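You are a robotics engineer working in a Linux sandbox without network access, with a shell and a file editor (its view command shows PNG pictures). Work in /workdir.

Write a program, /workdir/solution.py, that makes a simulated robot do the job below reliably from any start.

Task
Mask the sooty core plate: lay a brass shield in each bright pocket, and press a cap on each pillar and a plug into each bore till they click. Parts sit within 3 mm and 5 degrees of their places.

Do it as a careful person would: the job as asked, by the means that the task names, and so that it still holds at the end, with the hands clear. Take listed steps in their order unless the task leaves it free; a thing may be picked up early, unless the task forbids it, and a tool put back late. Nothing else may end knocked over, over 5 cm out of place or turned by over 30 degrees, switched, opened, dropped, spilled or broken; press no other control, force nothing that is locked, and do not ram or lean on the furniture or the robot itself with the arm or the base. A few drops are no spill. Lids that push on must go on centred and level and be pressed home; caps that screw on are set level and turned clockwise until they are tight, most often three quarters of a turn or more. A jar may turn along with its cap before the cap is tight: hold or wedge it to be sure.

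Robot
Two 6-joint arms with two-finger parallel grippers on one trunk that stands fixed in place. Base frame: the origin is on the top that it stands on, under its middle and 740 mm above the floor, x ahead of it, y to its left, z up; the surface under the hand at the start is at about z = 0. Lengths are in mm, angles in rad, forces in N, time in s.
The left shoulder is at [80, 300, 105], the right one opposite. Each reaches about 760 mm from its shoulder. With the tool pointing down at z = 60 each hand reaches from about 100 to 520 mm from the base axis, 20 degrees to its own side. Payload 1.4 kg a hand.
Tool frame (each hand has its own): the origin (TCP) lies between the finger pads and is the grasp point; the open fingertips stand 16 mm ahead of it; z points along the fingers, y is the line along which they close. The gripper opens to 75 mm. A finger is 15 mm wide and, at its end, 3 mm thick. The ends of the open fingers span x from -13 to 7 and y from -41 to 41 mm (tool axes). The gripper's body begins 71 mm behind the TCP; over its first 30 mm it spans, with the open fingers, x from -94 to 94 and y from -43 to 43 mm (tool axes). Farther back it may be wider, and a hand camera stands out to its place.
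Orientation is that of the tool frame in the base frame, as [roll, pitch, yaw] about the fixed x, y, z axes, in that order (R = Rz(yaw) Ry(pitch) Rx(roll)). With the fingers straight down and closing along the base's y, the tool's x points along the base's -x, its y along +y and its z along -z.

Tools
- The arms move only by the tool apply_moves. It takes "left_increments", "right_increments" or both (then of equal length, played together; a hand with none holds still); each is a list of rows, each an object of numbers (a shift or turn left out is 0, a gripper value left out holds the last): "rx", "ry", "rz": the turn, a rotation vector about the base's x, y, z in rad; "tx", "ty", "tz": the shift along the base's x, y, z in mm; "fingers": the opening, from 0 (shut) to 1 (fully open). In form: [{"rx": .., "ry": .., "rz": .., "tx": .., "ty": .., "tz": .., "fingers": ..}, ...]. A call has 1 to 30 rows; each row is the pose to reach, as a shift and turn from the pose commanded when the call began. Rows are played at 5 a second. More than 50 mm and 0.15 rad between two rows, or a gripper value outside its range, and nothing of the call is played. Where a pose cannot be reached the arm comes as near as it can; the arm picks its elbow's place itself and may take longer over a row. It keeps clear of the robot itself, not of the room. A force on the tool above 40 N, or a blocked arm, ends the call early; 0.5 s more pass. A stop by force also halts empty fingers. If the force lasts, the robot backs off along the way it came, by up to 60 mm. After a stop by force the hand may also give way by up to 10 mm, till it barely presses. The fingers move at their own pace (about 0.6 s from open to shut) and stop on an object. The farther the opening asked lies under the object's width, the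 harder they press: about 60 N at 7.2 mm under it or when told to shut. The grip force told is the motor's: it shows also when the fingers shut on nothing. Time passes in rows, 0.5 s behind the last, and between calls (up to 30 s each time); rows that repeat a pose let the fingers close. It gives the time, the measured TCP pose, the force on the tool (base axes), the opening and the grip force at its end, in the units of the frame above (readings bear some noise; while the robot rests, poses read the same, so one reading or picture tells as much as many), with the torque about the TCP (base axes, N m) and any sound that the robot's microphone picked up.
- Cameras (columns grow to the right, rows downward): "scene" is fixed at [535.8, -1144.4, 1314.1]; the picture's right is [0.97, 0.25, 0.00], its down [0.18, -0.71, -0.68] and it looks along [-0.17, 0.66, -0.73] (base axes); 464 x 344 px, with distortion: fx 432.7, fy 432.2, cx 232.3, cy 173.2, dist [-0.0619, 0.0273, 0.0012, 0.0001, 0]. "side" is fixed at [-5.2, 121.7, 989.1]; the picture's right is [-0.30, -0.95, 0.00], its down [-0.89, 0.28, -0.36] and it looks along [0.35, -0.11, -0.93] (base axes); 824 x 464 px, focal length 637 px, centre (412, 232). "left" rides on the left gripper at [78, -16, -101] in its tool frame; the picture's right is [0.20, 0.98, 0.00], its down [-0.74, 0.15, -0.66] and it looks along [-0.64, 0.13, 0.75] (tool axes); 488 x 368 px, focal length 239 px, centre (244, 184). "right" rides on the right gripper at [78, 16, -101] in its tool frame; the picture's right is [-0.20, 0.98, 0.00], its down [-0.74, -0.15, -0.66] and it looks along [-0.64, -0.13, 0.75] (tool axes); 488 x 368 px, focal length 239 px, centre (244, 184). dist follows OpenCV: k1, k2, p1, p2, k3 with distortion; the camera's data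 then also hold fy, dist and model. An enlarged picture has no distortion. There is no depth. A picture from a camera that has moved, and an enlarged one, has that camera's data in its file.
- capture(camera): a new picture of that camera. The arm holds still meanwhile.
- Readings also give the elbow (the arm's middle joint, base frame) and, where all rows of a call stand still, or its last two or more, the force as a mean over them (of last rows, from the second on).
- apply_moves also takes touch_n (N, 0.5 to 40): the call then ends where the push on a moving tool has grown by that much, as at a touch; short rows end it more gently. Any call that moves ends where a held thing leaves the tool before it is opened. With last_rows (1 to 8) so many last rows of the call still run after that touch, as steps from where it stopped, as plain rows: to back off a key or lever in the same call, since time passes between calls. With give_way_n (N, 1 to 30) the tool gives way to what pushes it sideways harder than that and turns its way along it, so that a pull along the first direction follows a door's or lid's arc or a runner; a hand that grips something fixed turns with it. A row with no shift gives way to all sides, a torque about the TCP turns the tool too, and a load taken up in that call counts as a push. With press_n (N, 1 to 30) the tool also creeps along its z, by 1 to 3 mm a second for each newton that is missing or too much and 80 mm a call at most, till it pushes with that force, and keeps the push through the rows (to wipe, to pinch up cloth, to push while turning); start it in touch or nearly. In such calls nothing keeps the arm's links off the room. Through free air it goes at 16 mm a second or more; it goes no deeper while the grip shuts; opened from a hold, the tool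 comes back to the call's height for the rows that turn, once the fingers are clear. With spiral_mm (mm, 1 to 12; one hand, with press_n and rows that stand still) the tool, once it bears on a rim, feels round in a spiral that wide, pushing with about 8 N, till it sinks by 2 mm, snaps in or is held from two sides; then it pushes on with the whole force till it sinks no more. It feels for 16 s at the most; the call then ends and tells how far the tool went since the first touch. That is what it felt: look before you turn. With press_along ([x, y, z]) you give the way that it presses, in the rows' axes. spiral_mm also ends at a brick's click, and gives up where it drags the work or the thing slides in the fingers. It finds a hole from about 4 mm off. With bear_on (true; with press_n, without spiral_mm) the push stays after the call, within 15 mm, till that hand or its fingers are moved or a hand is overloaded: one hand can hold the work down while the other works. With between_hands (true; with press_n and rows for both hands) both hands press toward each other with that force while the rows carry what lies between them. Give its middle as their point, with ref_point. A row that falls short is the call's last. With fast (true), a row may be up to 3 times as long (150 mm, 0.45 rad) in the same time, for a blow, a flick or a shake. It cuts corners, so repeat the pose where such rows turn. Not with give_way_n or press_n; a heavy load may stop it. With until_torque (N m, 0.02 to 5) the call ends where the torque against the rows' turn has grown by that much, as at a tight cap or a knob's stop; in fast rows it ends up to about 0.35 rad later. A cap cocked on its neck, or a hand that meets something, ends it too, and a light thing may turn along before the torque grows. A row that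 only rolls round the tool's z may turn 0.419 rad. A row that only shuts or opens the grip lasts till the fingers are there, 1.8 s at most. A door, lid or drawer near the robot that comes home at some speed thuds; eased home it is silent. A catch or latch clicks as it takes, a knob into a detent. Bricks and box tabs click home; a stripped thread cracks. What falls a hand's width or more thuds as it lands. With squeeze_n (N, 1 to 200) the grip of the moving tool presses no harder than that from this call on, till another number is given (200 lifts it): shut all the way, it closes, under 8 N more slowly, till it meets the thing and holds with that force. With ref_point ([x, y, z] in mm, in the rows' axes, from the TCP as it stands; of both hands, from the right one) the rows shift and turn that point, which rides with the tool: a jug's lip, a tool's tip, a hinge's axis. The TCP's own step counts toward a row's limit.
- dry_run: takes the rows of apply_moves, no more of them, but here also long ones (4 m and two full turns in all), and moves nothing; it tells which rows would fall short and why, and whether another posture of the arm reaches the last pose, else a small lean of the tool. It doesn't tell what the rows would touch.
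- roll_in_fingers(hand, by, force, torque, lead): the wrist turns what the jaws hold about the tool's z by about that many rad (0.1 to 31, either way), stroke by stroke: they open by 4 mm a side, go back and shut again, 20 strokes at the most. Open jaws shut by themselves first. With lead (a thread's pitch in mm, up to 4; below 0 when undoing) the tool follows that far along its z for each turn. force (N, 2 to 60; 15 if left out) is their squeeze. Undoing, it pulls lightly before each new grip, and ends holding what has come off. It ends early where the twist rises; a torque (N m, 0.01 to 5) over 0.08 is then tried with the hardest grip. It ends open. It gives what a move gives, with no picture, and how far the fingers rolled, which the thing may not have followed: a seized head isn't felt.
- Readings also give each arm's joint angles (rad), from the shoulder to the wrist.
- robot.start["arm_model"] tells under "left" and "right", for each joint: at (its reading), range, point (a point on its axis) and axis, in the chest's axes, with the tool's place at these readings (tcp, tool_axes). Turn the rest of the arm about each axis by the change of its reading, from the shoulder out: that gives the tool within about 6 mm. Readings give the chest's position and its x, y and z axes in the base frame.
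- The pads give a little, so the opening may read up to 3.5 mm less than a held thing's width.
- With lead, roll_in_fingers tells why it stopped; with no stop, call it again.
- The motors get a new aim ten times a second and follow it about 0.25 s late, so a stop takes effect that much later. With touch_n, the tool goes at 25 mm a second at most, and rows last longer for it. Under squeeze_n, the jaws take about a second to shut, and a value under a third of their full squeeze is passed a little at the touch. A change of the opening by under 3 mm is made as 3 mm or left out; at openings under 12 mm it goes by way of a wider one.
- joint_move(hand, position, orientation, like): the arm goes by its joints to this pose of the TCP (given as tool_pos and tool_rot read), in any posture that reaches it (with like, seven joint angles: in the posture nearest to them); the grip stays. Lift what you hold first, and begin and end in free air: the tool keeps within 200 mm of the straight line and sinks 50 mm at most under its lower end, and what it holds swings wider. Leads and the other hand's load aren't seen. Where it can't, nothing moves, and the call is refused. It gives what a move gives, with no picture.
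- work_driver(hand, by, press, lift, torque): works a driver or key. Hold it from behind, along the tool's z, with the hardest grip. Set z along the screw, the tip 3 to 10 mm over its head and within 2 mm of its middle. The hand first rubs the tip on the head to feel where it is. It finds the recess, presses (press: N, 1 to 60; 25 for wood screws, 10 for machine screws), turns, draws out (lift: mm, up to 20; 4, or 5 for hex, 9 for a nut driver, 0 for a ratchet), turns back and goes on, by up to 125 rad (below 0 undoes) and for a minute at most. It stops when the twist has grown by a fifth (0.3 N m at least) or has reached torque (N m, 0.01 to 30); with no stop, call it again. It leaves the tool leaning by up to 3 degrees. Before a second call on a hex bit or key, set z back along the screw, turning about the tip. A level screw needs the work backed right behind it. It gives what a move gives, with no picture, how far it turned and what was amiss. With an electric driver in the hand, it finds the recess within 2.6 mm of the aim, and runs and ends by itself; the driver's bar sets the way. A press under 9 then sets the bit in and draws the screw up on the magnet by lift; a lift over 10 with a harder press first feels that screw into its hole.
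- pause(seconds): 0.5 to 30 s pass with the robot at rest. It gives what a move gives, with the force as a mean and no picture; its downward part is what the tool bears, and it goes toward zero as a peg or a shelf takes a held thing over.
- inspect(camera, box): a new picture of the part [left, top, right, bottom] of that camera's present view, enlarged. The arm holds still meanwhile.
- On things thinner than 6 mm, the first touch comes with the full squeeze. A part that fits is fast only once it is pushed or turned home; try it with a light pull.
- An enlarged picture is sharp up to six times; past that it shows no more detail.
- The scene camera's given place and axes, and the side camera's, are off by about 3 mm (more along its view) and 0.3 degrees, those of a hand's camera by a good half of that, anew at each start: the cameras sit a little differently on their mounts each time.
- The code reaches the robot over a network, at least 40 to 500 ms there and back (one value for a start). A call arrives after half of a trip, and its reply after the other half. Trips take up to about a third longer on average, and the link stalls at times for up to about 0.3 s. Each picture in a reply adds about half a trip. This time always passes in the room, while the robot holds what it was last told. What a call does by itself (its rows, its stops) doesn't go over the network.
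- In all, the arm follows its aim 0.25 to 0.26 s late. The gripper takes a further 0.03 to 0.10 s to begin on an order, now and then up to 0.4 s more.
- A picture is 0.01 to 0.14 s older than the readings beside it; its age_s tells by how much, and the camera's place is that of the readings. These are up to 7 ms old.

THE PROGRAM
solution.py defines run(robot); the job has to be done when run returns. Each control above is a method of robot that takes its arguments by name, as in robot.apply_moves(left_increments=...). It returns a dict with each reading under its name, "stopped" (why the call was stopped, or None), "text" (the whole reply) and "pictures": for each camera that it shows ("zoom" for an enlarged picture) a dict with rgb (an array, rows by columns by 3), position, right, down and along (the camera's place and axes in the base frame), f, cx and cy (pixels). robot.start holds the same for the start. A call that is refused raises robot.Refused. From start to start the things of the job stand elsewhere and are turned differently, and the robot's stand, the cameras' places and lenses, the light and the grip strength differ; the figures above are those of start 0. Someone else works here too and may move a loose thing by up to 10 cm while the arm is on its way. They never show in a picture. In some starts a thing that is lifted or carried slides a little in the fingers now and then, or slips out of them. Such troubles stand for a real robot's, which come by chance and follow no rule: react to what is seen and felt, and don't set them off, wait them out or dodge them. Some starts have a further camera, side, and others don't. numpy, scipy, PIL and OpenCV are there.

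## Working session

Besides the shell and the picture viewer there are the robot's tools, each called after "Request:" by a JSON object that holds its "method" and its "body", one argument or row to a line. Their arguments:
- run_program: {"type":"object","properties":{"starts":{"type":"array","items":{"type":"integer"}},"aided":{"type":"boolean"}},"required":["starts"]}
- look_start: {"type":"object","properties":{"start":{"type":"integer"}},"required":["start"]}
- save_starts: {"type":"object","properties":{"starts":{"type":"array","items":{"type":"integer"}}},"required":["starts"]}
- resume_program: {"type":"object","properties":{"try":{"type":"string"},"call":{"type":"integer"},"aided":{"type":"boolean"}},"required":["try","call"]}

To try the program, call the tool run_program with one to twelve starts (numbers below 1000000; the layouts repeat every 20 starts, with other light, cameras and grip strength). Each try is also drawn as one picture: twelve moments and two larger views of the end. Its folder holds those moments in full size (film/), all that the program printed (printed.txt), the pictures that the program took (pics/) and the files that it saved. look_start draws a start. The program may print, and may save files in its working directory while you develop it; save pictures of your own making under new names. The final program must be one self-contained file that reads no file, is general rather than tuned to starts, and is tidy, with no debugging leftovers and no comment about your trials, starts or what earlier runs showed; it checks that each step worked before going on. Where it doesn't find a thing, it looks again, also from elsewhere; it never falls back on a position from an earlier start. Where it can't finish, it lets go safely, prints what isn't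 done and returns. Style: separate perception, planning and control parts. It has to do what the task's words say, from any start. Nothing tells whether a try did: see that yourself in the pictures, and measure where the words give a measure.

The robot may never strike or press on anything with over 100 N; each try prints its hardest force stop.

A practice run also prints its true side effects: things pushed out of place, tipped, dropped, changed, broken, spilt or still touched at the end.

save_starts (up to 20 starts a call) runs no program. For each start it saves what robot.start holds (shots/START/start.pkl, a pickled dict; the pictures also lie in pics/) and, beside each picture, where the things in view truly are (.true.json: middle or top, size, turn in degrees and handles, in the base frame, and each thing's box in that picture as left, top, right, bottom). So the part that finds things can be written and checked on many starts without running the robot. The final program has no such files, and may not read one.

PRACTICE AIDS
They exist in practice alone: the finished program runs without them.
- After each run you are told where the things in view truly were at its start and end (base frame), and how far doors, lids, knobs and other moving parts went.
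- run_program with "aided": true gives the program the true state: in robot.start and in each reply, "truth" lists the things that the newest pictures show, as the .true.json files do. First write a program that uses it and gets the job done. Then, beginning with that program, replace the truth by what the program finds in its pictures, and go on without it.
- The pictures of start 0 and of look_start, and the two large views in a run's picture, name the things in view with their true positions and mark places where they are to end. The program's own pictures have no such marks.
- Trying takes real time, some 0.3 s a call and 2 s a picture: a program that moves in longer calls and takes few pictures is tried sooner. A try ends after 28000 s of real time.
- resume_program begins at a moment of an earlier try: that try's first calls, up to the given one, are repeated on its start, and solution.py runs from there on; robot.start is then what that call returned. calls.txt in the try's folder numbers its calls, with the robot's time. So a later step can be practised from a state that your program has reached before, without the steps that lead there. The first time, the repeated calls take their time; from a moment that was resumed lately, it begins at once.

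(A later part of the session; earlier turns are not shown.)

```bash
cd /workdir && ls && wc -l src/* && ls runs | tail -20
```

```text
__pycache__
ba.py
build.sh
cal_test.py
colstat.py
cv.py
dev.py
devtail.py
dims.py
e.py
e1.py
ed.py
en1.py
err.py
err2.py
ex_flip.py
ex_rim.py
explore_head.py
final.py
final_v1.py
frfit.py
frplot.py
head.py
hi1.py
hi2.py
hi3.py
kin0.py
kin1.py
knock.py
layouts.txt
ld1.py
ld2.py
ld3.py
loc0.py
loc1.pkl
loc1.py
loc_test.py
loc_test2.py
lv1.py
mont.py
ok.py
ortho.py
part_test.py
pics
pl1.py
pl2.py
plan_test.py
pr1.py
pv.py
rect.py
replay.py
runs
seg.sh
sh1.py
sh2.py
sh3.py
sh4.py
sh5.py
sh6.py
sh7.py
shots
solution.py
src
src_v1
src_v2
src_v3
src_v4
st1.py
start0
stiff.py
t_one.py
t_ratio.py
t_reach.py
t_stand.py
t_tight.py
t_tight2.py
t_tight3.py
t_tight4.py
tight.pkl
tr.sh
tt.py
v
x
    11 src/00_head.py
   143 src/10_geometry.py
    80 src/20_shapes.py
   139 src/25_kinds.py
   138 src/30_edges.py
   108 src/40_fixture.py
   331 src/45_parts.py
   222 src/47_scene.py
   118 src/50_calibration.py
   117 src/60_space.py
   145 src/62_grasps.py
   200 src/65_routes.py
   202 src/70_arm.py
   209 src/80_work.py
   264 src/85_skills.py
   170 src/90_job.py
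  2597 total
024_start130
024_start137
025_start100
025_start11
025_start3
025_start5
025_start6
025_start8
026_start200
026_start203
026_start206
026_start208
026_start211
026_start214
026_start217
026_start219
026_start222
026_start225
026_start229
026_start236
```

```bash
cd /workdir && cat src/62_grasps* src/65_routes*
```

```text
# ----------------------------------------------------------------------------
# Planning: grasps and viewpoints
# ----------------------------------------------------------------------------

HEADINGS = np.arange(24) * np.pi / 12
SLANT_STEP = np.pi / 36
SLANTS = wrapped(np.arange(72) * SLANT_STEP)
PINCH = np.array([-1.0, 0.0, 10.0])
LEAST_PINCH_HEIGHT = 12.5
HOVER = 34.0
SIDE_ROOM, TIGHT_ROOM = 6.0, 3.0


@dataclass
class Grip:
    """Tool poses in a part's frame, one for each slant: each turn of the hand about the closing line.

    `room` is what the open fingers leave on either side of the part.
    """

    holds: np.ndarray
    width: float
    cost: float = 0.0
    room: float = SIDE_ROOM

    @property
    def gap(self):
        return self.width + 2 * self.room


def grip_at(axes, point, width, cost=0.0, pinch=PINCH):
    axes = axes @ tool_axes(0.0, SLANTS)
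    return Grip(pose(axes, point - axes @ pinch), width, cost)


def grips_of(kind):
    """The ways to take a part: across its axis, or by its two ends."""
    headings = HEADINGS[:12 if kind.oblong else 1]
    grips = [grip_at(rot(2, heading), kind.grip, 2 * kind.grip_radius) for heading in headings]
    if kind.clicks:
        grips += [grip_at(rot(0, sense * np.pi / 2), kind.middle, kind.height, 1.0) for sense in (1, -1)]
    return grips


def tight_grips_of(kind):
    """The ways to take a cap or plug where room is short: with the very ends of fingers that are barely open."""
    tip, corner = PINCH + (0.0, 0.0, 2.0), PINCH + (5.5, 0.0, 2.0)
    heights = np.linspace(kind.solids[-1].corners[:, 2].min() + 3.0, kind.height - 2.0, 4)
    grips = [grip_at(np.eye(3), height * UP, 2 * kind.grip_radius, 0.0, tip) for height in heights]
    grips += [grip_at(rot(0, sense * np.pi / 2), kind.middle, kind.height, 1.0, corner) for sense in (1, -1)]
    if not kind.mouth:
        stem = grip_at(np.eye(3), 2.5 * UP, np.ptp(kind.solids[0].corners[:, 1]), 0.0, tip)
        clear_of_head = (stem.holds[:, 2, 0] > 0.8) & (stem.holds[:, 2, 2] > -0.1)
        grips.append(replace(stem, cost=np.where(clear_of_head, 0.5, np.inf)))
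    return [replace(grip, room=TIGHT_ROOM) for grip in grips]


def rim_grips_of(kind):
    """The ways to take a shield by its leaf."""
    leaf = kind.solids[0].corners
    turns = rot(2, (0.0, np.pi / 2)[:1 + kind.oblong])
    return [grip_at(axes, leaf.mean(0), np.ptp(leaf @ axes[:, 1])) for axes in turns]


def spins_of(kind, places, count=24):
    """For each place, those that look the same."""
    count = 2 if kind.oblong else count
    return places[..., None, :, :] @ pose(rot(2, np.arange(count) * 2 * np.pi / count), np.zeros(3))


def levelled(part):
    """The part's place with its axis set upright or level if it nearly is, and its y axis level."""
    axes = squared_axes(part, 0.1)
    if not part.kind.oblong:
        axes = rot(2, np.arctan2(axes[1, 2], axes[0, 2])) @ rot(1, angle_between(axes[:, 2], UP))
    return pose(axes, part.grip - axes @ part.kind.grip)


def clear_of_ground(kind, place):
    """The place, raised as far as the fingertips need to clear the ground beside the part."""
    grip = carry(place, kind.grip[None])[0]
    lift = max(ground_height(grip) + LEAST_PINCH_HEIGHT - grip[2], 0.0)
    return place if is_overturned(Part(kind, place)) else shifted(place, lift * UP)


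def pose_costs(calibration, space, tools, gap, rise):
    """How risky it is to go straight down to each tool pose from `rise` above it."""
    costs = np.full(tools.shape[:-2], np.inf)
    chosen = (tools[..., 2, 2] < -0.42) & (abs(tools[..., 2, 1]) < 0.52)
    margin = np.minimum(*(reach_margin(calibration.rough_readings(shifted(tools[chosen], lift * UP)))
                          for lift in (-5.0, rise)))
    chosen[chosen], margin = margin > 0.05, margin[margin > 0.05]
    if chosen.any():
        tools = tools[chosen]
        slack = space.slack(tools, hand_spheres(calibration.hand, gap))
        arms = carry(inverse(calibration.base), tools[:, :3, 3]) - shoulder(calibration.hand)
        reach = np.linalg.norm(arms[:, :2], axis=1)
        risk = (1.5 * np.exp(-slack / 2.5) + 6.0 * np.maximum(0.16 - margin, 0.0) + 4.0 * abs(tools[:, 2, 1])
                + (np.maximum(reach - 440.0, 0.0) / 120.0) ** 2 + 1.0 + tools[:, 2, 2])
        halfway = shifted(tools, 0.4 * rise * UP)
        eyes, pinches = carry(halfway, np.array([calibration.seat[:3, 3], PINCH])).swapaxes(0, 1)
        risk += 2.0 * ~in_plain_sight(space, eyes, pinches) + 3.0 * np.maximum(0.25 - unit(eyes - pinches)[:, 2], 0.0)
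        costs[chosen] = np.where(slack > -1.5, risk, np.inf)
    return costs


def sight_line(hand):
    """A line of sight, in the tool frame, through the part of the picture that the fingers leave free."""
    return unit(np.array([-0.33, 0.08 * SIDE[hand], 0.94]))


def viewpoints(calibration, space, targets, distances):
    """Postures, with their cameras, that look at one of the targets from one of the distances."""
    axes = tool_axes(HEADINGS[:, None], np.radians(np.arange(-30, 50, 10))).reshape(-1, 3, 3)
    ahead = [calibration.seat[:3, 3] + distance * sight_line(calibration.hand) for distance in distances]
    tools = np.vstack([pose(axes, target - axes @ point) for target in targets for point in ahead])
    q = calibration.rough_readings(tools)
    keep = reach_margin(q) > 0.06
    if keep.any():
        keep[keep] = space.slack(tools[keep], hand_spheres(calibration.hand, 30.0)) > 16.0
    return q[keep], tools[keep] @ calibration.seat


def in_plain_sight(space, eyes, targets):
    """Which eyes have nothing between them and their targets."""
    steps = np.array([30.0, 40.0, 50.0, 65.0, 80.0, 100.0])[:, None, None]
    return (space.distance(targets + unit(eyes - targets) * steps) > 9.0).all(0)


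class Failures:
    """The tool poses at which steps failed, so that the next try is made in another way."""

    def __init__(self):
        self.poses = {hand: [] for hand in SIDE}

    def note(self, hand, tool):
        self.poses[hand].append(tool)

    def costs(self, hand, tools):
        costs = np.zeros(tools.shape[:-2])
        for failed in self.poses[hand]:
            apart = np.sum((tools[..., :3, 3] - failed[:3, 3]) ** 2, -1) / 35.0**2
            turned_by = 3.0 - np.einsum("...ij,ij->...", tools[..., :3, :3], failed[:3, :3])
            costs += 0.8 * np.exp(-apart - turned_by / 0.45**2)
        return costs
# ----------------------------------------------------------------------------
# Planning: routes that take a part to its seat, if need be by way of stops on the
# board where it is put down and taken anew, so as to stand it up or change hands
# ----------------------------------------------------------------------------

TRANSFER_COST = 2.0
SEAT_LEEWAY = 0.09
SEAT_HOVER = 12.0
FINGERTIPS = np.array([1.0, 0.0, 16.0])
HEAD_GRIP = np.array([-1.0, 0.0, 6.0])


@dataclass
class Transfer:
    """One pick and put.  `pick` and `put` are tool poses; `hold` is the tool's pose in the part's frame.

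    With no `seat` the part is put down on the ground, or let go `fall` above it.
    """

    hand: str
    part: Part
    grip: Grip
    hold: np.ndarray
    pick: np.ndarray
    put: np.ndarray
    seat: np.ndarray
    cost: float
    fall: float = 0.0


@dataclass
class Press:
    """A push on a seated part.  `point` is its top's place in the tool frame; with no `gap` the fingers stay shut."""

    hand: str
    part: Part
    tool: np.ndarray
    point: np.ndarray
    gap: float
    cost: float


def cheapest(plans):
    """The cheapest of the plans that can be carried out, or None."""
    return min((plan for plan in plans if plan and np.isfinite(plan.cost)), key=lambda plan: plan.cost, default=None)


class Stations:
    """Places of a part, each with its spins, and what each hand's grips cost there."""

    def __init__(self, places, grips, rooms, failures, rise, leeway=0.0, extra=0.0):
        self.places, self.grips = places, grips
        self.take, self.spin, self.give, self.tip = {}, {}, {}, {}
        tips = np.arange(-int(leeway / SLANT_STEP), int(leeway / SLANT_STEP) + 1)
        for calibration, space in rooms:
            hand = calibration.hand
            poses = (places[:, :, None] @ grip.holds for grip in grips)
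            costs = np.stack([pose_costs(calibration, space, tools, grip.gap, rise) + failures.costs(hand, tools)
                              + grip.cost for grip, tools in zip(grips, poses)], 2)
            self.take[hand], self.spin[hand] = costs.min(1), costs.argmin(1)
            tipped = np.stack([np.roll(self.take[hand], tip, 2) + 1.2 * (tip * SLANT_STEP / max(leeway, 0.01)) ** 2
                               for tip in tips])
            self.give[hand] = tipped.min(0) + np.reshape(extra, (-1, 1, 1))
            self.tip[hand] = tips[tipped.argmin(0)]

    def tool(self, hand, station, grip, slant, giving):
        if giving:
            slant = (slant - self.tip[hand][station, grip, slant]) % len(SLANTS)
        return self.places[station, self.spin[hand][station, grip, slant]] @ self.grips[grip].holds[slant]


def free_spots(space, count=14):
    """Spots with plenty of room round them, well spread; those on the board come first."""
    spots = [(x, sense * y) for y in (155, 200, 245, 290) for x in (-90, -45, 0, 45, 90) for sense in (1, -1)]
    spots += [(-190, y) for y in (-150, -75, 0, 75, 150)]
    spots = np.array([(*spot, ground_height(np.array(spot))) for spot in spots], float)
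    spots = spots[space.room_beside(spots) > 36.0]
    chosen = list(spots[np.argsort(np.linalg.norm(spots[:, :2] - (-40.0, 0.0), axis=1))[:1]])
    while 0 < len(chosen) < min(count, len(spots)):
        apart = np.linalg.norm(spots[:, None] - chosen, axis=2).min(1)
        chosen.append(spots[np.argmax(apart * np.where(spots[:, 2] > 0, 1.0, 0.5))])
    return chosen


def start_for(part, grips, rooms, failures):
    """The station at which a part is now."""
    place = clear_of_ground(part.kind, levelled(part))
    return Stations(spins_of(part.kind, place[None]), grips, rooms, failures, HOVER)


def stops_for(kind, grips, rooms, failures):
    """The stations at which a part of this kind may be put down on its way."""
    spots = free_spots(rooms[0][1])
    if not spots:
        return []
    stops = []
    ways = [(0.0, HEADINGS[:12 if kind.oblong else 1], 24, kind.leeway, 0.04 / max(kind.leeway, 0.04) * kind.clicks)]
    ways += [(np.pi / 2, HEADINGS, 2, 0.18, 0.3)] * kind.clicks
    for tilt, headings, spins, leeway, cost in ways:
        places = [clear_of_ground(kind, resting(kind, rot(2, heading) @ rot(1, tilt), spot))
                  for spot in spots for heading in headings]
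        extra = np.repeat([cost + 0.6 * (spot[2] < BOARD_TOP) for spot in spots], len(headings))
        stops.append(Stations(spins_of(kind, np.array(places), spins), grips, rooms, failures, HOVER, leeway, extra))
    return stops


def first_transfer(part, start, stops, goal, seat):
    """The first transfer on the cheapest route from the start to the goal, which lies over the seat.

    How a shield sits in the fingers is known well only if it is taken from level ground.
    """

    def onward(ahead):
        return {hand: np.minimum.reduce([(stations.give[hand] + rest[:, None, None]).min(0)
                                         for stations, rest in ahead]) for hand in SIDE}

    ahead = [(goal, np.zeros(1))]
    for _ in range(2):
        costs = onward(ahead)
        ahead[1:] = [(stop, TRANSFER_COST + np.minimum(*((stop.take[hand] + costs[hand]).min((1, 2)) for hand in SIDE)))
                     for stop in stops]
    if stops and not (part.kind.clicks or on_level_ground(part)):
        del ahead[0]
    totals = {hand: TRANSFER_COST + start.take[hand][0] + costs for hand, costs in onward(ahead).items()}
    hand = min(SIDE, key=lambda side: totals[side].min())
    grip, slant = np.unravel_index(totals[hand].argmin(), totals[hand].shape)
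    choices = [(stations.give[hand][:, grip, slant] + rest, stations) for stations, rest in ahead]
    costs, stations = min(choices, key=lambda choice: choice[0].min())
    return Transfer(hand, part, start.grips[grip], start.grips[grip].holds[slant],
                    start.tool(hand, 0, grip, slant, False), stations.tool(hand, costs.argmin(), grip, slant, True),
                    seat if stations is goal else None, totals[hand].min())


def rooms_for(calibrations, scene, part=None):
    """Each hand's calibration with the room that it has for handling a part."""
    open_ends = part is not None and abs(part.middle[1]) > BOARD_HALF[1] + 10.0
    return [(calibration, Space(calibration.hand, calibration.base, scene.others(part), open_ends))
            for calibration in calibrations]


def plan_righting(calibrations, scene, part, failures):
    """The transfer that tips an overturned shield so that it falls upright, or as far as can be.  Or None."""
    kind, rooms = part.kind, rooms_for(calibrations, scene, part)
    grips, spots = rim_grips_of(kind), free_spots(rooms[0][1])
    if not spots:
        return None
    start = start_for(part, grips, rooms, failures)
    for tilt, fall in ((0.6, 12.0), (0.9, 12.0), (2.1, 0.0)):
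        places = np.array([shifted(resting(kind, rot(2, heading) @ rot(1, tilt) @ rot(2, spin), spot), fall * UP)
                           for spot in spots for heading in HEADINGS for spin in (0.0, np.pi / 2)[:len(grips)]])
        goal = Stations(spins_of(kind, places, 2), grips, rooms, failures, HOVER,
                        extra=BOARD_TOP > np.array([ground_height(place[:3, 3]) for place in places]))
        transfer = first_transfer(part, start, [], goal, None)
        if transfer.cost < 8.0:
            break
    return cheapest([replace(transfer, fall=fall)])


def plan_freeing(calibrations, scene, part, failures):
    """The transfer that takes a cap or plug out of a tight spot and puts it down in the open, or None."""
    grips = tight_grips_of(part.kind)
    start = start_for(part, grips, rooms_for(calibrations, scene, part), failures)
    return cheapest([first_transfer(part, start, [], stop, None)
                     for stop in stops_for(part.kind, grips, rooms_for(calibrations, scene), failures)])


def plan_transfer(calibrations, scene, parts, seats, failures):
    """The next transfer that brings one of these like parts nearer to one of the seats, or None."""
    if is_overturned(parts[0]):
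        return plan_righting(calibrations, scene, parts[0], failures)
    kind = parts[0].kind
    grips = grips_of(kind)
    stops, routes, hemmed_in = stops_for(kind, grips, rooms_for(calibrations, scene), failures), [], []
    for part in parts:
        room = rooms_for(calibrations, scene, part)
        start = start_for(part, grips, room, failures)
        if kind.clicks and min(costs.min() for costs in start.take.values()) > 3.0:
            hemmed_in.append(part)
        routes.append([])
        for seat in seats:
            goal = Stations(spins_of(kind, pose(np.eye(3), seat + kind.release * UP)[None]), grips, room, failures,
                            kind.entry + SEAT_HOVER - kind.release, SEAT_LEEWAY * kind.clicks)
            routes[-1].append(first_transfer(part, start, stops, goal, seat))
    pairings = [[row[column] for row, column in zip(routes, order)] for order in permutations(range(len(seats)))]
    best = cheapest(min(pairings, key=lambda chosen: sum(min(route.cost, 100.0) for route in chosen)))
    if best is None or best.part in hemmed_in:
        return cheapest([plan_freeing(calibrations, scene, part, failures) for part in hemmed_in]) or best
    return best


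def plan_press(calibrations, scene, part, failures, gripped):
    """The press that is as upright as can be, or None."""
    point, gap = (HEAD_GRIP, 2 * (part.kind.grip_radius + SIDE_ROOM)) if gripped else (FINGERTIPS, 0.0)
    axes = tool_axes(HEADINGS[:, None], np.radians(np.arange(-30, 45, 5))).reshape(-1, 3, 3)
    tools, choices = pose(axes, seat_near(part) + part.kind.height * UP - axes @ point), []
    for calibration, space in rooms_for(calibrations, scene, part):
        costs = pose_costs(calibration, space, tools, gap, HOVER)
        costs += 8.0 * (1.0 + axes[:, 2, 2]) + failures.costs(calibration.hand, tools)
        choices.append(Press(calibration.hand, part, tools[np.argmin(costs)], point, gap, costs.min()))
    return cheapest(choices)
```

```bash
cd /workdir && cat src/70_arm* src/80_work*
```

```text
# ----------------------------------------------------------------------------
# Control: one arm with its gripper and its camera
# ----------------------------------------------------------------------------

FULL_GAP = 75.0


class Trouble(Exception):
    """A step did not work; the job takes a new look and goes on."""


class Link:
    """The robot's controls, with the newest readings and the joints' aims, as far as these are known."""

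    def __init__(self, robot, on_click):
        self.robot, self.on_click = robot, on_click
        self.readings, self.aims = robot.start, {}

    def call(self, control, **arguments):
        try:
            reply = getattr(self.robot, control)(**arguments)
        except self.robot.Refused as refusal:
            raise Trouble(f"{control} was refused: {refusal}") from refusal
        if "left_tool_pos" in reply:
            self.readings = reply
        if "snap" in str(reply.get("heard")):
            self.on_click()
        if reply.get("stopped"):
            self.aims.clear()
            raise Trouble(f"{control} {reply['stopped']}")
        return reply


class Arm:
    """Moves an arm joint by joint.  Each joint is a spring toward its aim, with friction and play."""

    STIFFNESS = np.array([80.0, 80.0, 80.0, 10.0, 10.0, 10.0]) * 1e3
    # How far an aim has to lead (rad) before its joint moves: without load, and for each N m.
    FRICTION = np.array([4.0, 3.0, 7.0, 8.5, 8.5, 6.5]) * 1e-3
    FRICTION_BY_LOAD = np.array([0.0, 1.3, 0.0, 0.0, 0.0, 0.0]) * 1e-3
    BACKLASH = 4.6e-3

    def __init__(self, link, hand):
        self.link, self.hand = link, hand
        self.play, self.leads = np.zeros(6), np.ones((2, 6))
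        camera = Picture(link.readings["pictures"][hand]).told_pose
        self.calibration = Calibration(hand, inverse(self.read_pose) @ camera, np.eye(4))
        self.correction = np.eye(4)
        self.load, self.cast = None, np.zeros(2)

    def read(self, name):
        return self.link.readings[f"{self.hand}_{name}"]

    @property
    def read_pose(self):
        return pose(Rotation.from_euler("xyz", self.read("tool_rot")).as_matrix(), self.read("tool_pos"))

    @property
    def q(self):
        q = joints_for(self.hand, self.read_pose)
        return np.delete(self.read("joint angles"), 2) if np.isnan(q).any() else q

    @property
    def gap(self):
        return self.read("finger_gap")

    @property
    def tool(self):
        """Where the tool truly is, in the work frame."""
        return self.correction @ self.calibration.tool(self.q, self.play)

    @property
    def held(self):
        """The load, placed in the work frame."""
        return replace(self.load, place=self.tool @ self.load.place)

    def readings_for(self, tool):
        goal = inverse(self.correction) @ tool
        ahead = self.calibration.readings_for(goal, self.play) - self.q
        return self.calibration.readings_for(goal, np.clip(self.play + 2 * ahead / self.BACKLASH, -1.0, 1.0))

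    def friction(self, q):
        return self.FRICTION + self.FRICTION_BY_LOAD * abs(gravity_torques(self.hand, q))

    def rates(self, point):
        """How a point of the hand (tool frame) shifts and turns in the work frame with each joint."""
        tool, points, axes = chain(self.hand, self.q)
        rates = np.concatenate([np.cross(axes, carry(tool, point[None]) - points), axes], 1).T
        return np.kron(np.eye(2), self.calibration.base[:3, :3]) @ rates

    def anchor(self):
        """Command the present pose outright, so that the aim from which rows count is known."""
        aim = self.q
        tool = forward(self.hand, aim)
        self.link.call("joint_move", hand=self.hand, position=tool[:3, 3].tolist(),
                       orientation=Rotation.from_matrix(tool[:3, :3]).as_euler("xyz").tolist(),
                       like=list(self.read("joint angles")))
        self.link.aims[self.hand] = aim

    def spaced(self, start, end, pace):
        """Joint angles from start (left out) to end, close enough together for rows."""
        count = 1
        while True:
            steps = np.linspace(start, end, count + 1)
            poses = forward(self.hand, steps)
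            sizes = np.array([difference(b, a) for a, b in zip(poses, poses[1:])]).reshape(-1, 2, 3)
            excess = (np.linalg.norm(sizes, axis=2) / (45.0 * pace, 0.13 * pace)).max()
            if not excess > 1.0:
                return steps[1:]
            count = int(np.ceil(count * excess))

    def send(self, corners, gap=None, pace=1.0, hold=0, **options):
        """Lead the joints' aims through these corners."""
        known = self.link.aims
        if self.hand not in known:
            self.anchor()
        corners = [known[self.hand], *np.clip(corners, JOINT_LOW + 0.005, JOINT_HIGH - 0.005)]
        aims = np.vstack([self.spaced(a, b, pace) for a, b in zip(corners, corners[1:])] + corners[-1:] * hold)
        fingers = {} if gap is None else {"fingers": float(np.clip(gap / FULL_GAP, 0.0, 1.0))}
        for first in range(0, len(aims), 30):
            start, batch = forward(self.hand, known[self.hand]), aims[first:first + 30]
            rows = [dict(zip(("tx", "ty", "tz", "rx", "ry", "rz"), difference(aim, start).tolist()), **fingers)
                    for aim in forward(self.hand, batch)]
            self.link.call("apply_moves", **{f"{self.hand}_increments": rows}, **options)
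            known[self.hand] = batch[-1]

    def follow(self, corners, gap=None, pace=1.0, hold=0, lead=1.0):
        """Move through these joint readings, each aim leading by so many times its joint's friction."""
        before = last = self.q
        aims, sense = [], None
        for corner in corners:
            if np.isnan(corner).any():
                raise Trouble(f"the {self.hand} arm cannot reach there")
            if abs(corner - last).max() < 1e-5:
                continue
            new = np.clip((corner - last) / 7e-4, -1.0, 1.0)
            if abs(corner - last).max() > 0.02 and (sense is None or abs(new - sense).max() > 0.5):
                aims.append(last + lead * new * self.friction(last))
            aims.append(corner + lead * new * self.friction(corner))
            self.play = np.clip(self.play + 2 * (last - before) / self.BACKLASH, -1.0, 1.0)
            before, last, sense = last, corner, new
        self.send(aims or [last], gap, pace, hold)
        self.play = np.clip(self.play + 2 * (self.q - before) / self.BACKLASH, -1.0, 1.0)

    def glide(self, goal, gap=None, pace=0.25):
        """Move the tool along a straight line."""
        start = self.tool
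        step = difference(goal, start)
        count = int(np.linalg.norm(step[:3]) / (40.0 * pace) + np.linalg.norm(step[3:]) / 0.1) + 1
        corners = np.array([self.readings_for(nudged(start, step * (i + 1) / count)) for i in range(count)])
        corners = np.clip(corners[~np.isnan(corners).any(1)], JOINT_LOW + 0.02, JOINT_HIGH - 0.02)
        self.follow(corners, gap, max(pace, 0.5), hold=1)

    def home_in(self, goal, point, tolerance, swing=(0.02, 0.02, 0.03), tries=8):
        """Bring a point of the hand (tool frame) near to where the goal pose puts it; tolerances are per axis."""
        at = pose(np.eye(3), point)
        tolerance = np.concatenate([np.broadcast_to(tolerance, 3), swing])
        for _ in range(tries):
            miss = difference(goal @ at, self.tool @ at) / tolerance
            if max(np.linalg.norm(miss[:2]), *abs(miss[2:])) < 1.0:
                return
            before, step = self.q, self.small_step(self.rates(point) / tolerance[:, None], miss)
            ways = (step > 0).astype(int), np.arange(6)
            self.follow([before + step], lead=0.9 * self.leads[ways])
            short = np.sign(step) * (before + step - self.q) / self.friction(before)
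            self.leads[ways] = np.clip(self.leads[ways] + 0.5 * short, 0.6, 1.7)

    @staticmethod
    def small_step(rates, miss):
        """Joint changes that mend a small miss.  Every joint that moves adds scatter, so few are used."""
        best = (np.inf, None)
        for used in list(np.ndindex(*6 * [2]))[1:]:
            chosen = rates * used
            step = np.linalg.solve(chosen.T @ chosen + np.eye(6) / 0.04**2, chosen.T @ miss)
            cost = np.sum((miss - rates @ step) ** 2) + np.sum((chosen * 1e-3) ** 2) + np.sum((step / 0.04) ** 2)
            if cost < best[0]:
                best = (cost, step)
        return best[1]

    def push(self, point, force):
        """Exert a force (N, work frame) at a point of the hand (tool frame) until the next move."""
        q, rates = self.q, self.rates(point)
        motion = np.linalg.lstsq(rates, np.concatenate([unit(force), np.zeros(3)]), rcond=None)[0]
        lead = rates[:3].T @ force / self.STIFFNESS + np.tanh(motion / 1e-3) * self.friction(q)
        self.send([q + lead], pace=0.15, hold=2)

    def relax(self):
        """Take all push off the joints."""
        self.send([self.q], pace=0.4, hold=1)

    def set_fingers(self, gap, **options):
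        self.send([self.q], gap, hold=1, **options)

    def capture(self):
        return Picture(self.link.call("capture", camera=self.hand)["pictures"][self.hand], self.cast)

    def enlarge(self, wide, pixel, half):
        """An enlarged picture round a pixel; `half` is half its height in the wide picture's pixels."""
        half = np.clip(half, wide.size[1] / 12, wide.size[1] / 2.2) * wide.size / wide.size[1]
        middle = np.clip(pixel + 0.5, half, wide.size - half)
        box = [float(value) for value in (*(middle - half), *(middle + half))]
        return Picture(self.link.call("inspect", camera=self.hand, box=box)["pictures"]["zoom"], self.cast)
# ----------------------------------------------------------------------------
# Control: moving about and looking
# ----------------------------------------------------------------------------


def trace(*words):
    pass


class Workplace:
    """Both arms with what they know of the board."""

    def __init__(self, robot):
        self.link = Link(robot, self.note_click)
        self.arms = [Arm(self.link, hand) for hand in SIDE]
        self.scene, self.coverage = Scene(), Coverage()
        self.working, self.last_views = None, {}
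        self.chance = np.random.default_rng(0)

    def note_click(self):
        """A click means that the part under the working hand is fast on its seat."""
        if self.working in self.last_views:
            fingers = carry(self.working.tool, PINCH[None])[0]
            self.scene.secured.update(tuple(seat) for kind in KINDS for seat in kind.seats
                                      if kind.clicks and np.linalg.norm((seat - fingers)[:2]) < 22.0)

    def space(self, arm, apart_from=None):
        return Space(arm.hand, arm.calibration.base, self.scene.others(apart_from))

    def travel(self, arm, q, gap=None):
        """Take an arm to a posture, with the other one out of its way."""
        if np.isnan(q).any():
            raise Trouble(f"the {arm.hand} arm cannot reach there")
        if self.working not in (None, arm):
            self.rest(self.working)
        self.working, arm.correction, arm.leads = arm, np.eye(4), np.ones((2, 6))
        spheres = hand_spheres(arm.hand, max(arm.gap, gap or 0.0), arm.load)
        path = plan_path(arm.calibration, self.space(arm), spheres, arm.q, q)
        arm.follow(path, gap, 0.9 if arm.load is None else 0.6, hold=1)
        trace("travel", arm.hand, 1e3 * (arm.q - q))

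    def rest(self, arm):
        self.travel(arm, RESTING_JOINTS)
        self.working = None

    def in_hand(self, arm, camera):
        """The solids that ride with a hand whose camera is there."""
        tool = camera @ inverse(arm.calibration.seat)
        held = [] if arm.load is None else replace(arm.load, place=tool @ arm.load.place).solids
        return hand_solids(tool, arm.gap), held

    def look(self, arm, focus=None, size=120.0):
        """Take a picture and place its camera by the fixture, with an enlargement round the focus."""
        calibration, q = arm.calibration, arm.q
        guess, doubt = calibration.expected_camera(q, arm.play)
        pictures = [arm.capture()]
        if focus is not None:
            half = size * pictures[0].f / np.linalg.norm(focus - guess[:3, 3])
            pictures.append(arm.enlarge(pictures[0], pictures[0].project(guess, focus), half))
        parts = self.scene.solids()
        for reach in (30,) if len(calibration.sightings) < 3 else (6, 16):
            fit = fit_camera(pictures, guess, 4 * doubt, lambda camera: sum(self.in_hand(arm, camera), parts),
                             self.scene.filled(), reach=reach)
            if fit.share > 0.55 and fit.matched > 50:
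                calibration.learn(q, arm.play, fit)
                guess = fit.camera
                break
        trace("look", arm.hand, fit.share, fit.matched, difference(fit.camera @ inverse(calibration.seat), calibration.tool(q, arm.play))[:3])
        arm.correction = guess @ inverse(calibration.tool(q, arm.play) @ calibration.seat)
        return View(pictures[0], guess, sum(self.in_hand(arm, guess), []))

    def close_up(self, arm, view, point, radius, screens):
        half = (radius + 8.0) * view.scale_at(point)
        return View(arm.enlarge(view.picture, view.project(point), half), view.camera, screens)

    def observe(self, arm, view):
        """Bring the scene up to date with a view."""
        scene = self.scene
        scene.drop_vanished(view)
        self.coverage.note(view)
        self.last_views[arm] = view
        for colour in dict.fromkeys(kind.colour for kind in KINDS):
            for pixel in colour_patches(view, colour, scene.solids() + self.in_hand(arm, view.camera)[1])[:4]:
                kinds = [kind for kind in scene.missing() if kind.colour == colour]
                if kinds and view.in_the_open(pixel):
                    part = self.identify(arm, view, kinds, view.point_at(pixel, BOARD_TOP + 13.0))
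                    if part is not None:
                        scene.note(part)

    def identify(self, arm, view, kinds, spot):
        """The part of one of these kinds that an enlargement shows at a spot, or None."""
        guess = Part(kinds[0], resting(kinds[0], np.eye(3), spot))
        screens = view.screens + self.scene.screens_before(guess, view.eye)
        near = self.close_up(arm, view, spot, 1.4 * max(kind.radius for kind in kinds), screens)
        mask = self.scene.mask_for(guess, near)
        part = recognise(kinds, near, mask, near.project(spot))
        trace("identify", part.kind.name, part.middle, np.degrees(part.tilt), part.end_known)
        return settled(part, near, mask) if convincing(part, near, mask) else None

    def find_fixture(self, arm):
        """Look down from well above till the board and the plate are found."""
        side, calibration = SIDE[arm.hand], arm.calibration
        if self.working not in (None, arm):
            self.rest(self.working)
        self.working = arm
        for target, heading, lean in (((320, 60), -0.6, 0.35), ((320, 0), -1.2, 0.35), ((400, 100), -0.2, 0.45),
                                      ((230, 0), -0.9, 0.2), ((350, -80), -0.9, 0.55), ((300, 150), -0.4, 0.25)):
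            axes = tool_axes(side * heading, lean)
            ahead = calibration.seat[:3, 3] + 400.0 * sight_line(arm.hand)
            origin = np.array([target[0], side * target[1], 0.0]) - axes @ ahead
            q = np.clip(joints_for(arm.hand, pose(axes, origin)), JOINT_LOW + 0.05, JOINT_HIGH - 0.05)
            arm.follow([raised(arm.hand, arm.q, 30.0), q], 0.0, hold=1)
            wide = arm.capture()
            wide.cast = arm.cast = board_hue(wide)
            pictures = [wide, arm.enlarge(wide, wide.size * (0.5, 0.3), wide.size[1] / 3.5)]
            fit, sureness = first_camera_fit(pictures, arm.read_pose, arm.gap)
            trace("fixture", arm.hand, fit.share, fit.matched, sureness)
            if fit.share > 0.6 and sureness > 40:
                offset = fit.camera @ inverse(wide.told_pose)
                axes = rot(2, np.arctan2(offset[1, 0], offset[0, 0]))
                calibration.told_base = pose(axes, (fit.camera[:3, 3] - axes @ wide.told_pose[:3, 3]) * (1.0, 1.0, 0.0))
                calibration.learn(arm.q, arm.play, fit)
                self.observe(arm, View(wide, fit.camera, self.in_hand(arm, fit.camera)[0]))
                return
        raise Trouble(f"the {arm.hand} camera did not find the plate")

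    def calibrate(self, arm):
        """Look at the plate from postures as unlike as can be."""
        calibration = arm.calibration
        own_side = np.sign(carry(calibration.base, shoulder(arm.hand)[None])[0, 1])
        for turn_number in range(6):
            if len(calibration.sightings) >= 4:
                break
            target = np.array([0.0, 60.0 * own_side, PLATE_TOP])
            distances = (340.0, 300.0) if turn_number < 2 else (260.0, 300.0)
            q, cameras = viewpoints(calibration, self.space(arm), [target], distances)
            tried = np.array([sighting.q for sighting in calibration.sightings] + [arm.q])
            novelty = np.linalg.norm((q[:, None] - tried) * (1.0, 1.0, 1.0, 1.0, 1.5, 0.6), axis=2).min(1)
            steep = unit(cameras[:, :3, 3] - target)[:, 2] > 0.68
            self.travel(arm, q[np.argmax(np.minimum(novelty, 0.8) + steep - 0.1 * abs(q - arm.q).max(1))], 0.0)
            self.observe(arm, self.look(arm, target))

    def look_round(self):
        """Take one look at where missing parts are most likely to be."""
        coverage, choices = self.coverage, []
        for arm in self.arms:
            q, cameras = viewpoints(arm.calibration, self.space(arm), coverage.best_spots(3), (300.0,))
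            for posture, camera in list(zip(q, cameras))[::2]:
                worth = coverage.worth[coverage.shown(self.last_views[arm], camera)].sum()
                effort = 1.0 + 0.15 * (arm is not self.working) + 0.1 * abs(posture - arm.q).max()
                choices.append((worth / effort, arm, posture))
        if not choices:
            coverage.worth *= coverage.usual
            return
        _, arm, q = max(choices, key=lambda choice: choice[0])
        self.travel(arm, q, 0.0)
        self.observe(arm, self.look(arm))

    def go_and_view(self, target, merit, part=None):
        """Take a camera to the best viewpoint near a target; `merit` rates directions from the target."""
        choices = []
        for arm in self.arms:
            q, cameras = viewpoints(arm.calibration, self.space(arm), [target], (190.0, 250.0, 320.0))
            if len(q):
                sight = cameras[:, :3, 3] - target
                scores = (merit(unit(sight)) + 2.0 * in_plain_sight(self.space(arm, part), cameras[:, :3, 3], target)
                          - np.linalg.norm(sight, axis=1) / 500.0 - 0.1 * abs(q - arm.q).max(1)
                          - 0.3 * (arm is not self.working) + 0.15 * self.chance.random(len(q)))
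                choices.append((scores.max(), arm, q[np.argmax(scores)]))
        if not choices:
            raise Trouble("no camera gets near enough")
        _, arm, q = max(choices, key=lambda choice: choice[0])
        self.travel(arm, q, 0.0)
        return arm, self.look(arm)

    def find_again(self, arm, view, part):
        """Fit a known part anew.  If it is not there any more, the scene is brought up to date and None given."""
        screens = view.screens + self.scene.screens_before(part, view.eye)
        near = self.close_up(arm, view, part.middle, part.kind.radius + 4.0, screens)
        mask, seat = self.scene.mask_for(part, near), seat_near(part)
        found = fit_part(part, near, doubt_of(4.0, 0.15), 4.0)
        if seat is not None:
            found = max(found, fit_on_seat(part.kind, seat, near, mask),
                        key=lambda fit: fit.share + overlap(fit, near, mask) + 0.08 * (fit is not found))
        trace("again", part.kind.name, found.middle - part.middle, np.degrees(found.tilt))
        self.scene.forget(part)
        if convincing(found, near, mask):
            if not self.scene.is_home(found):
                found = with_ends_checked(found, near, mask)
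            found = settled(found, near, mask)
            trace("  settled", found.place[:3, 3], np.degrees(found.tilt), found.share)
            self.scene.note(found)
            return found
        self.coverage.lost_near(part.middle)
        self.observe(arm, view)
        return None

    def look_closely(self, part):
        """Look at a part from a side chosen by chance."""
        side = unit(np.append(self.chance.normal(size=2), 2.0))
        self.find_again(*self.go_and_view(part.middle, lambda sight: 3.0 * sight @ side, part), part)

    def tell_ends_apart(self, part):
        """Look along a cap to see at which end its mouth is."""
        axis = part.place[:3, 2]
        arm, view = self.go_and_view(part.middle, lambda sight: 3.0 * np.minimum(abs(sight @ axis), 0.7), part)
        found = self.find_again(arm, view, part)
        if found is not None and not found.end_known:
            raise Trouble(f"the mouth of the {part.kind.name} does not show")
```

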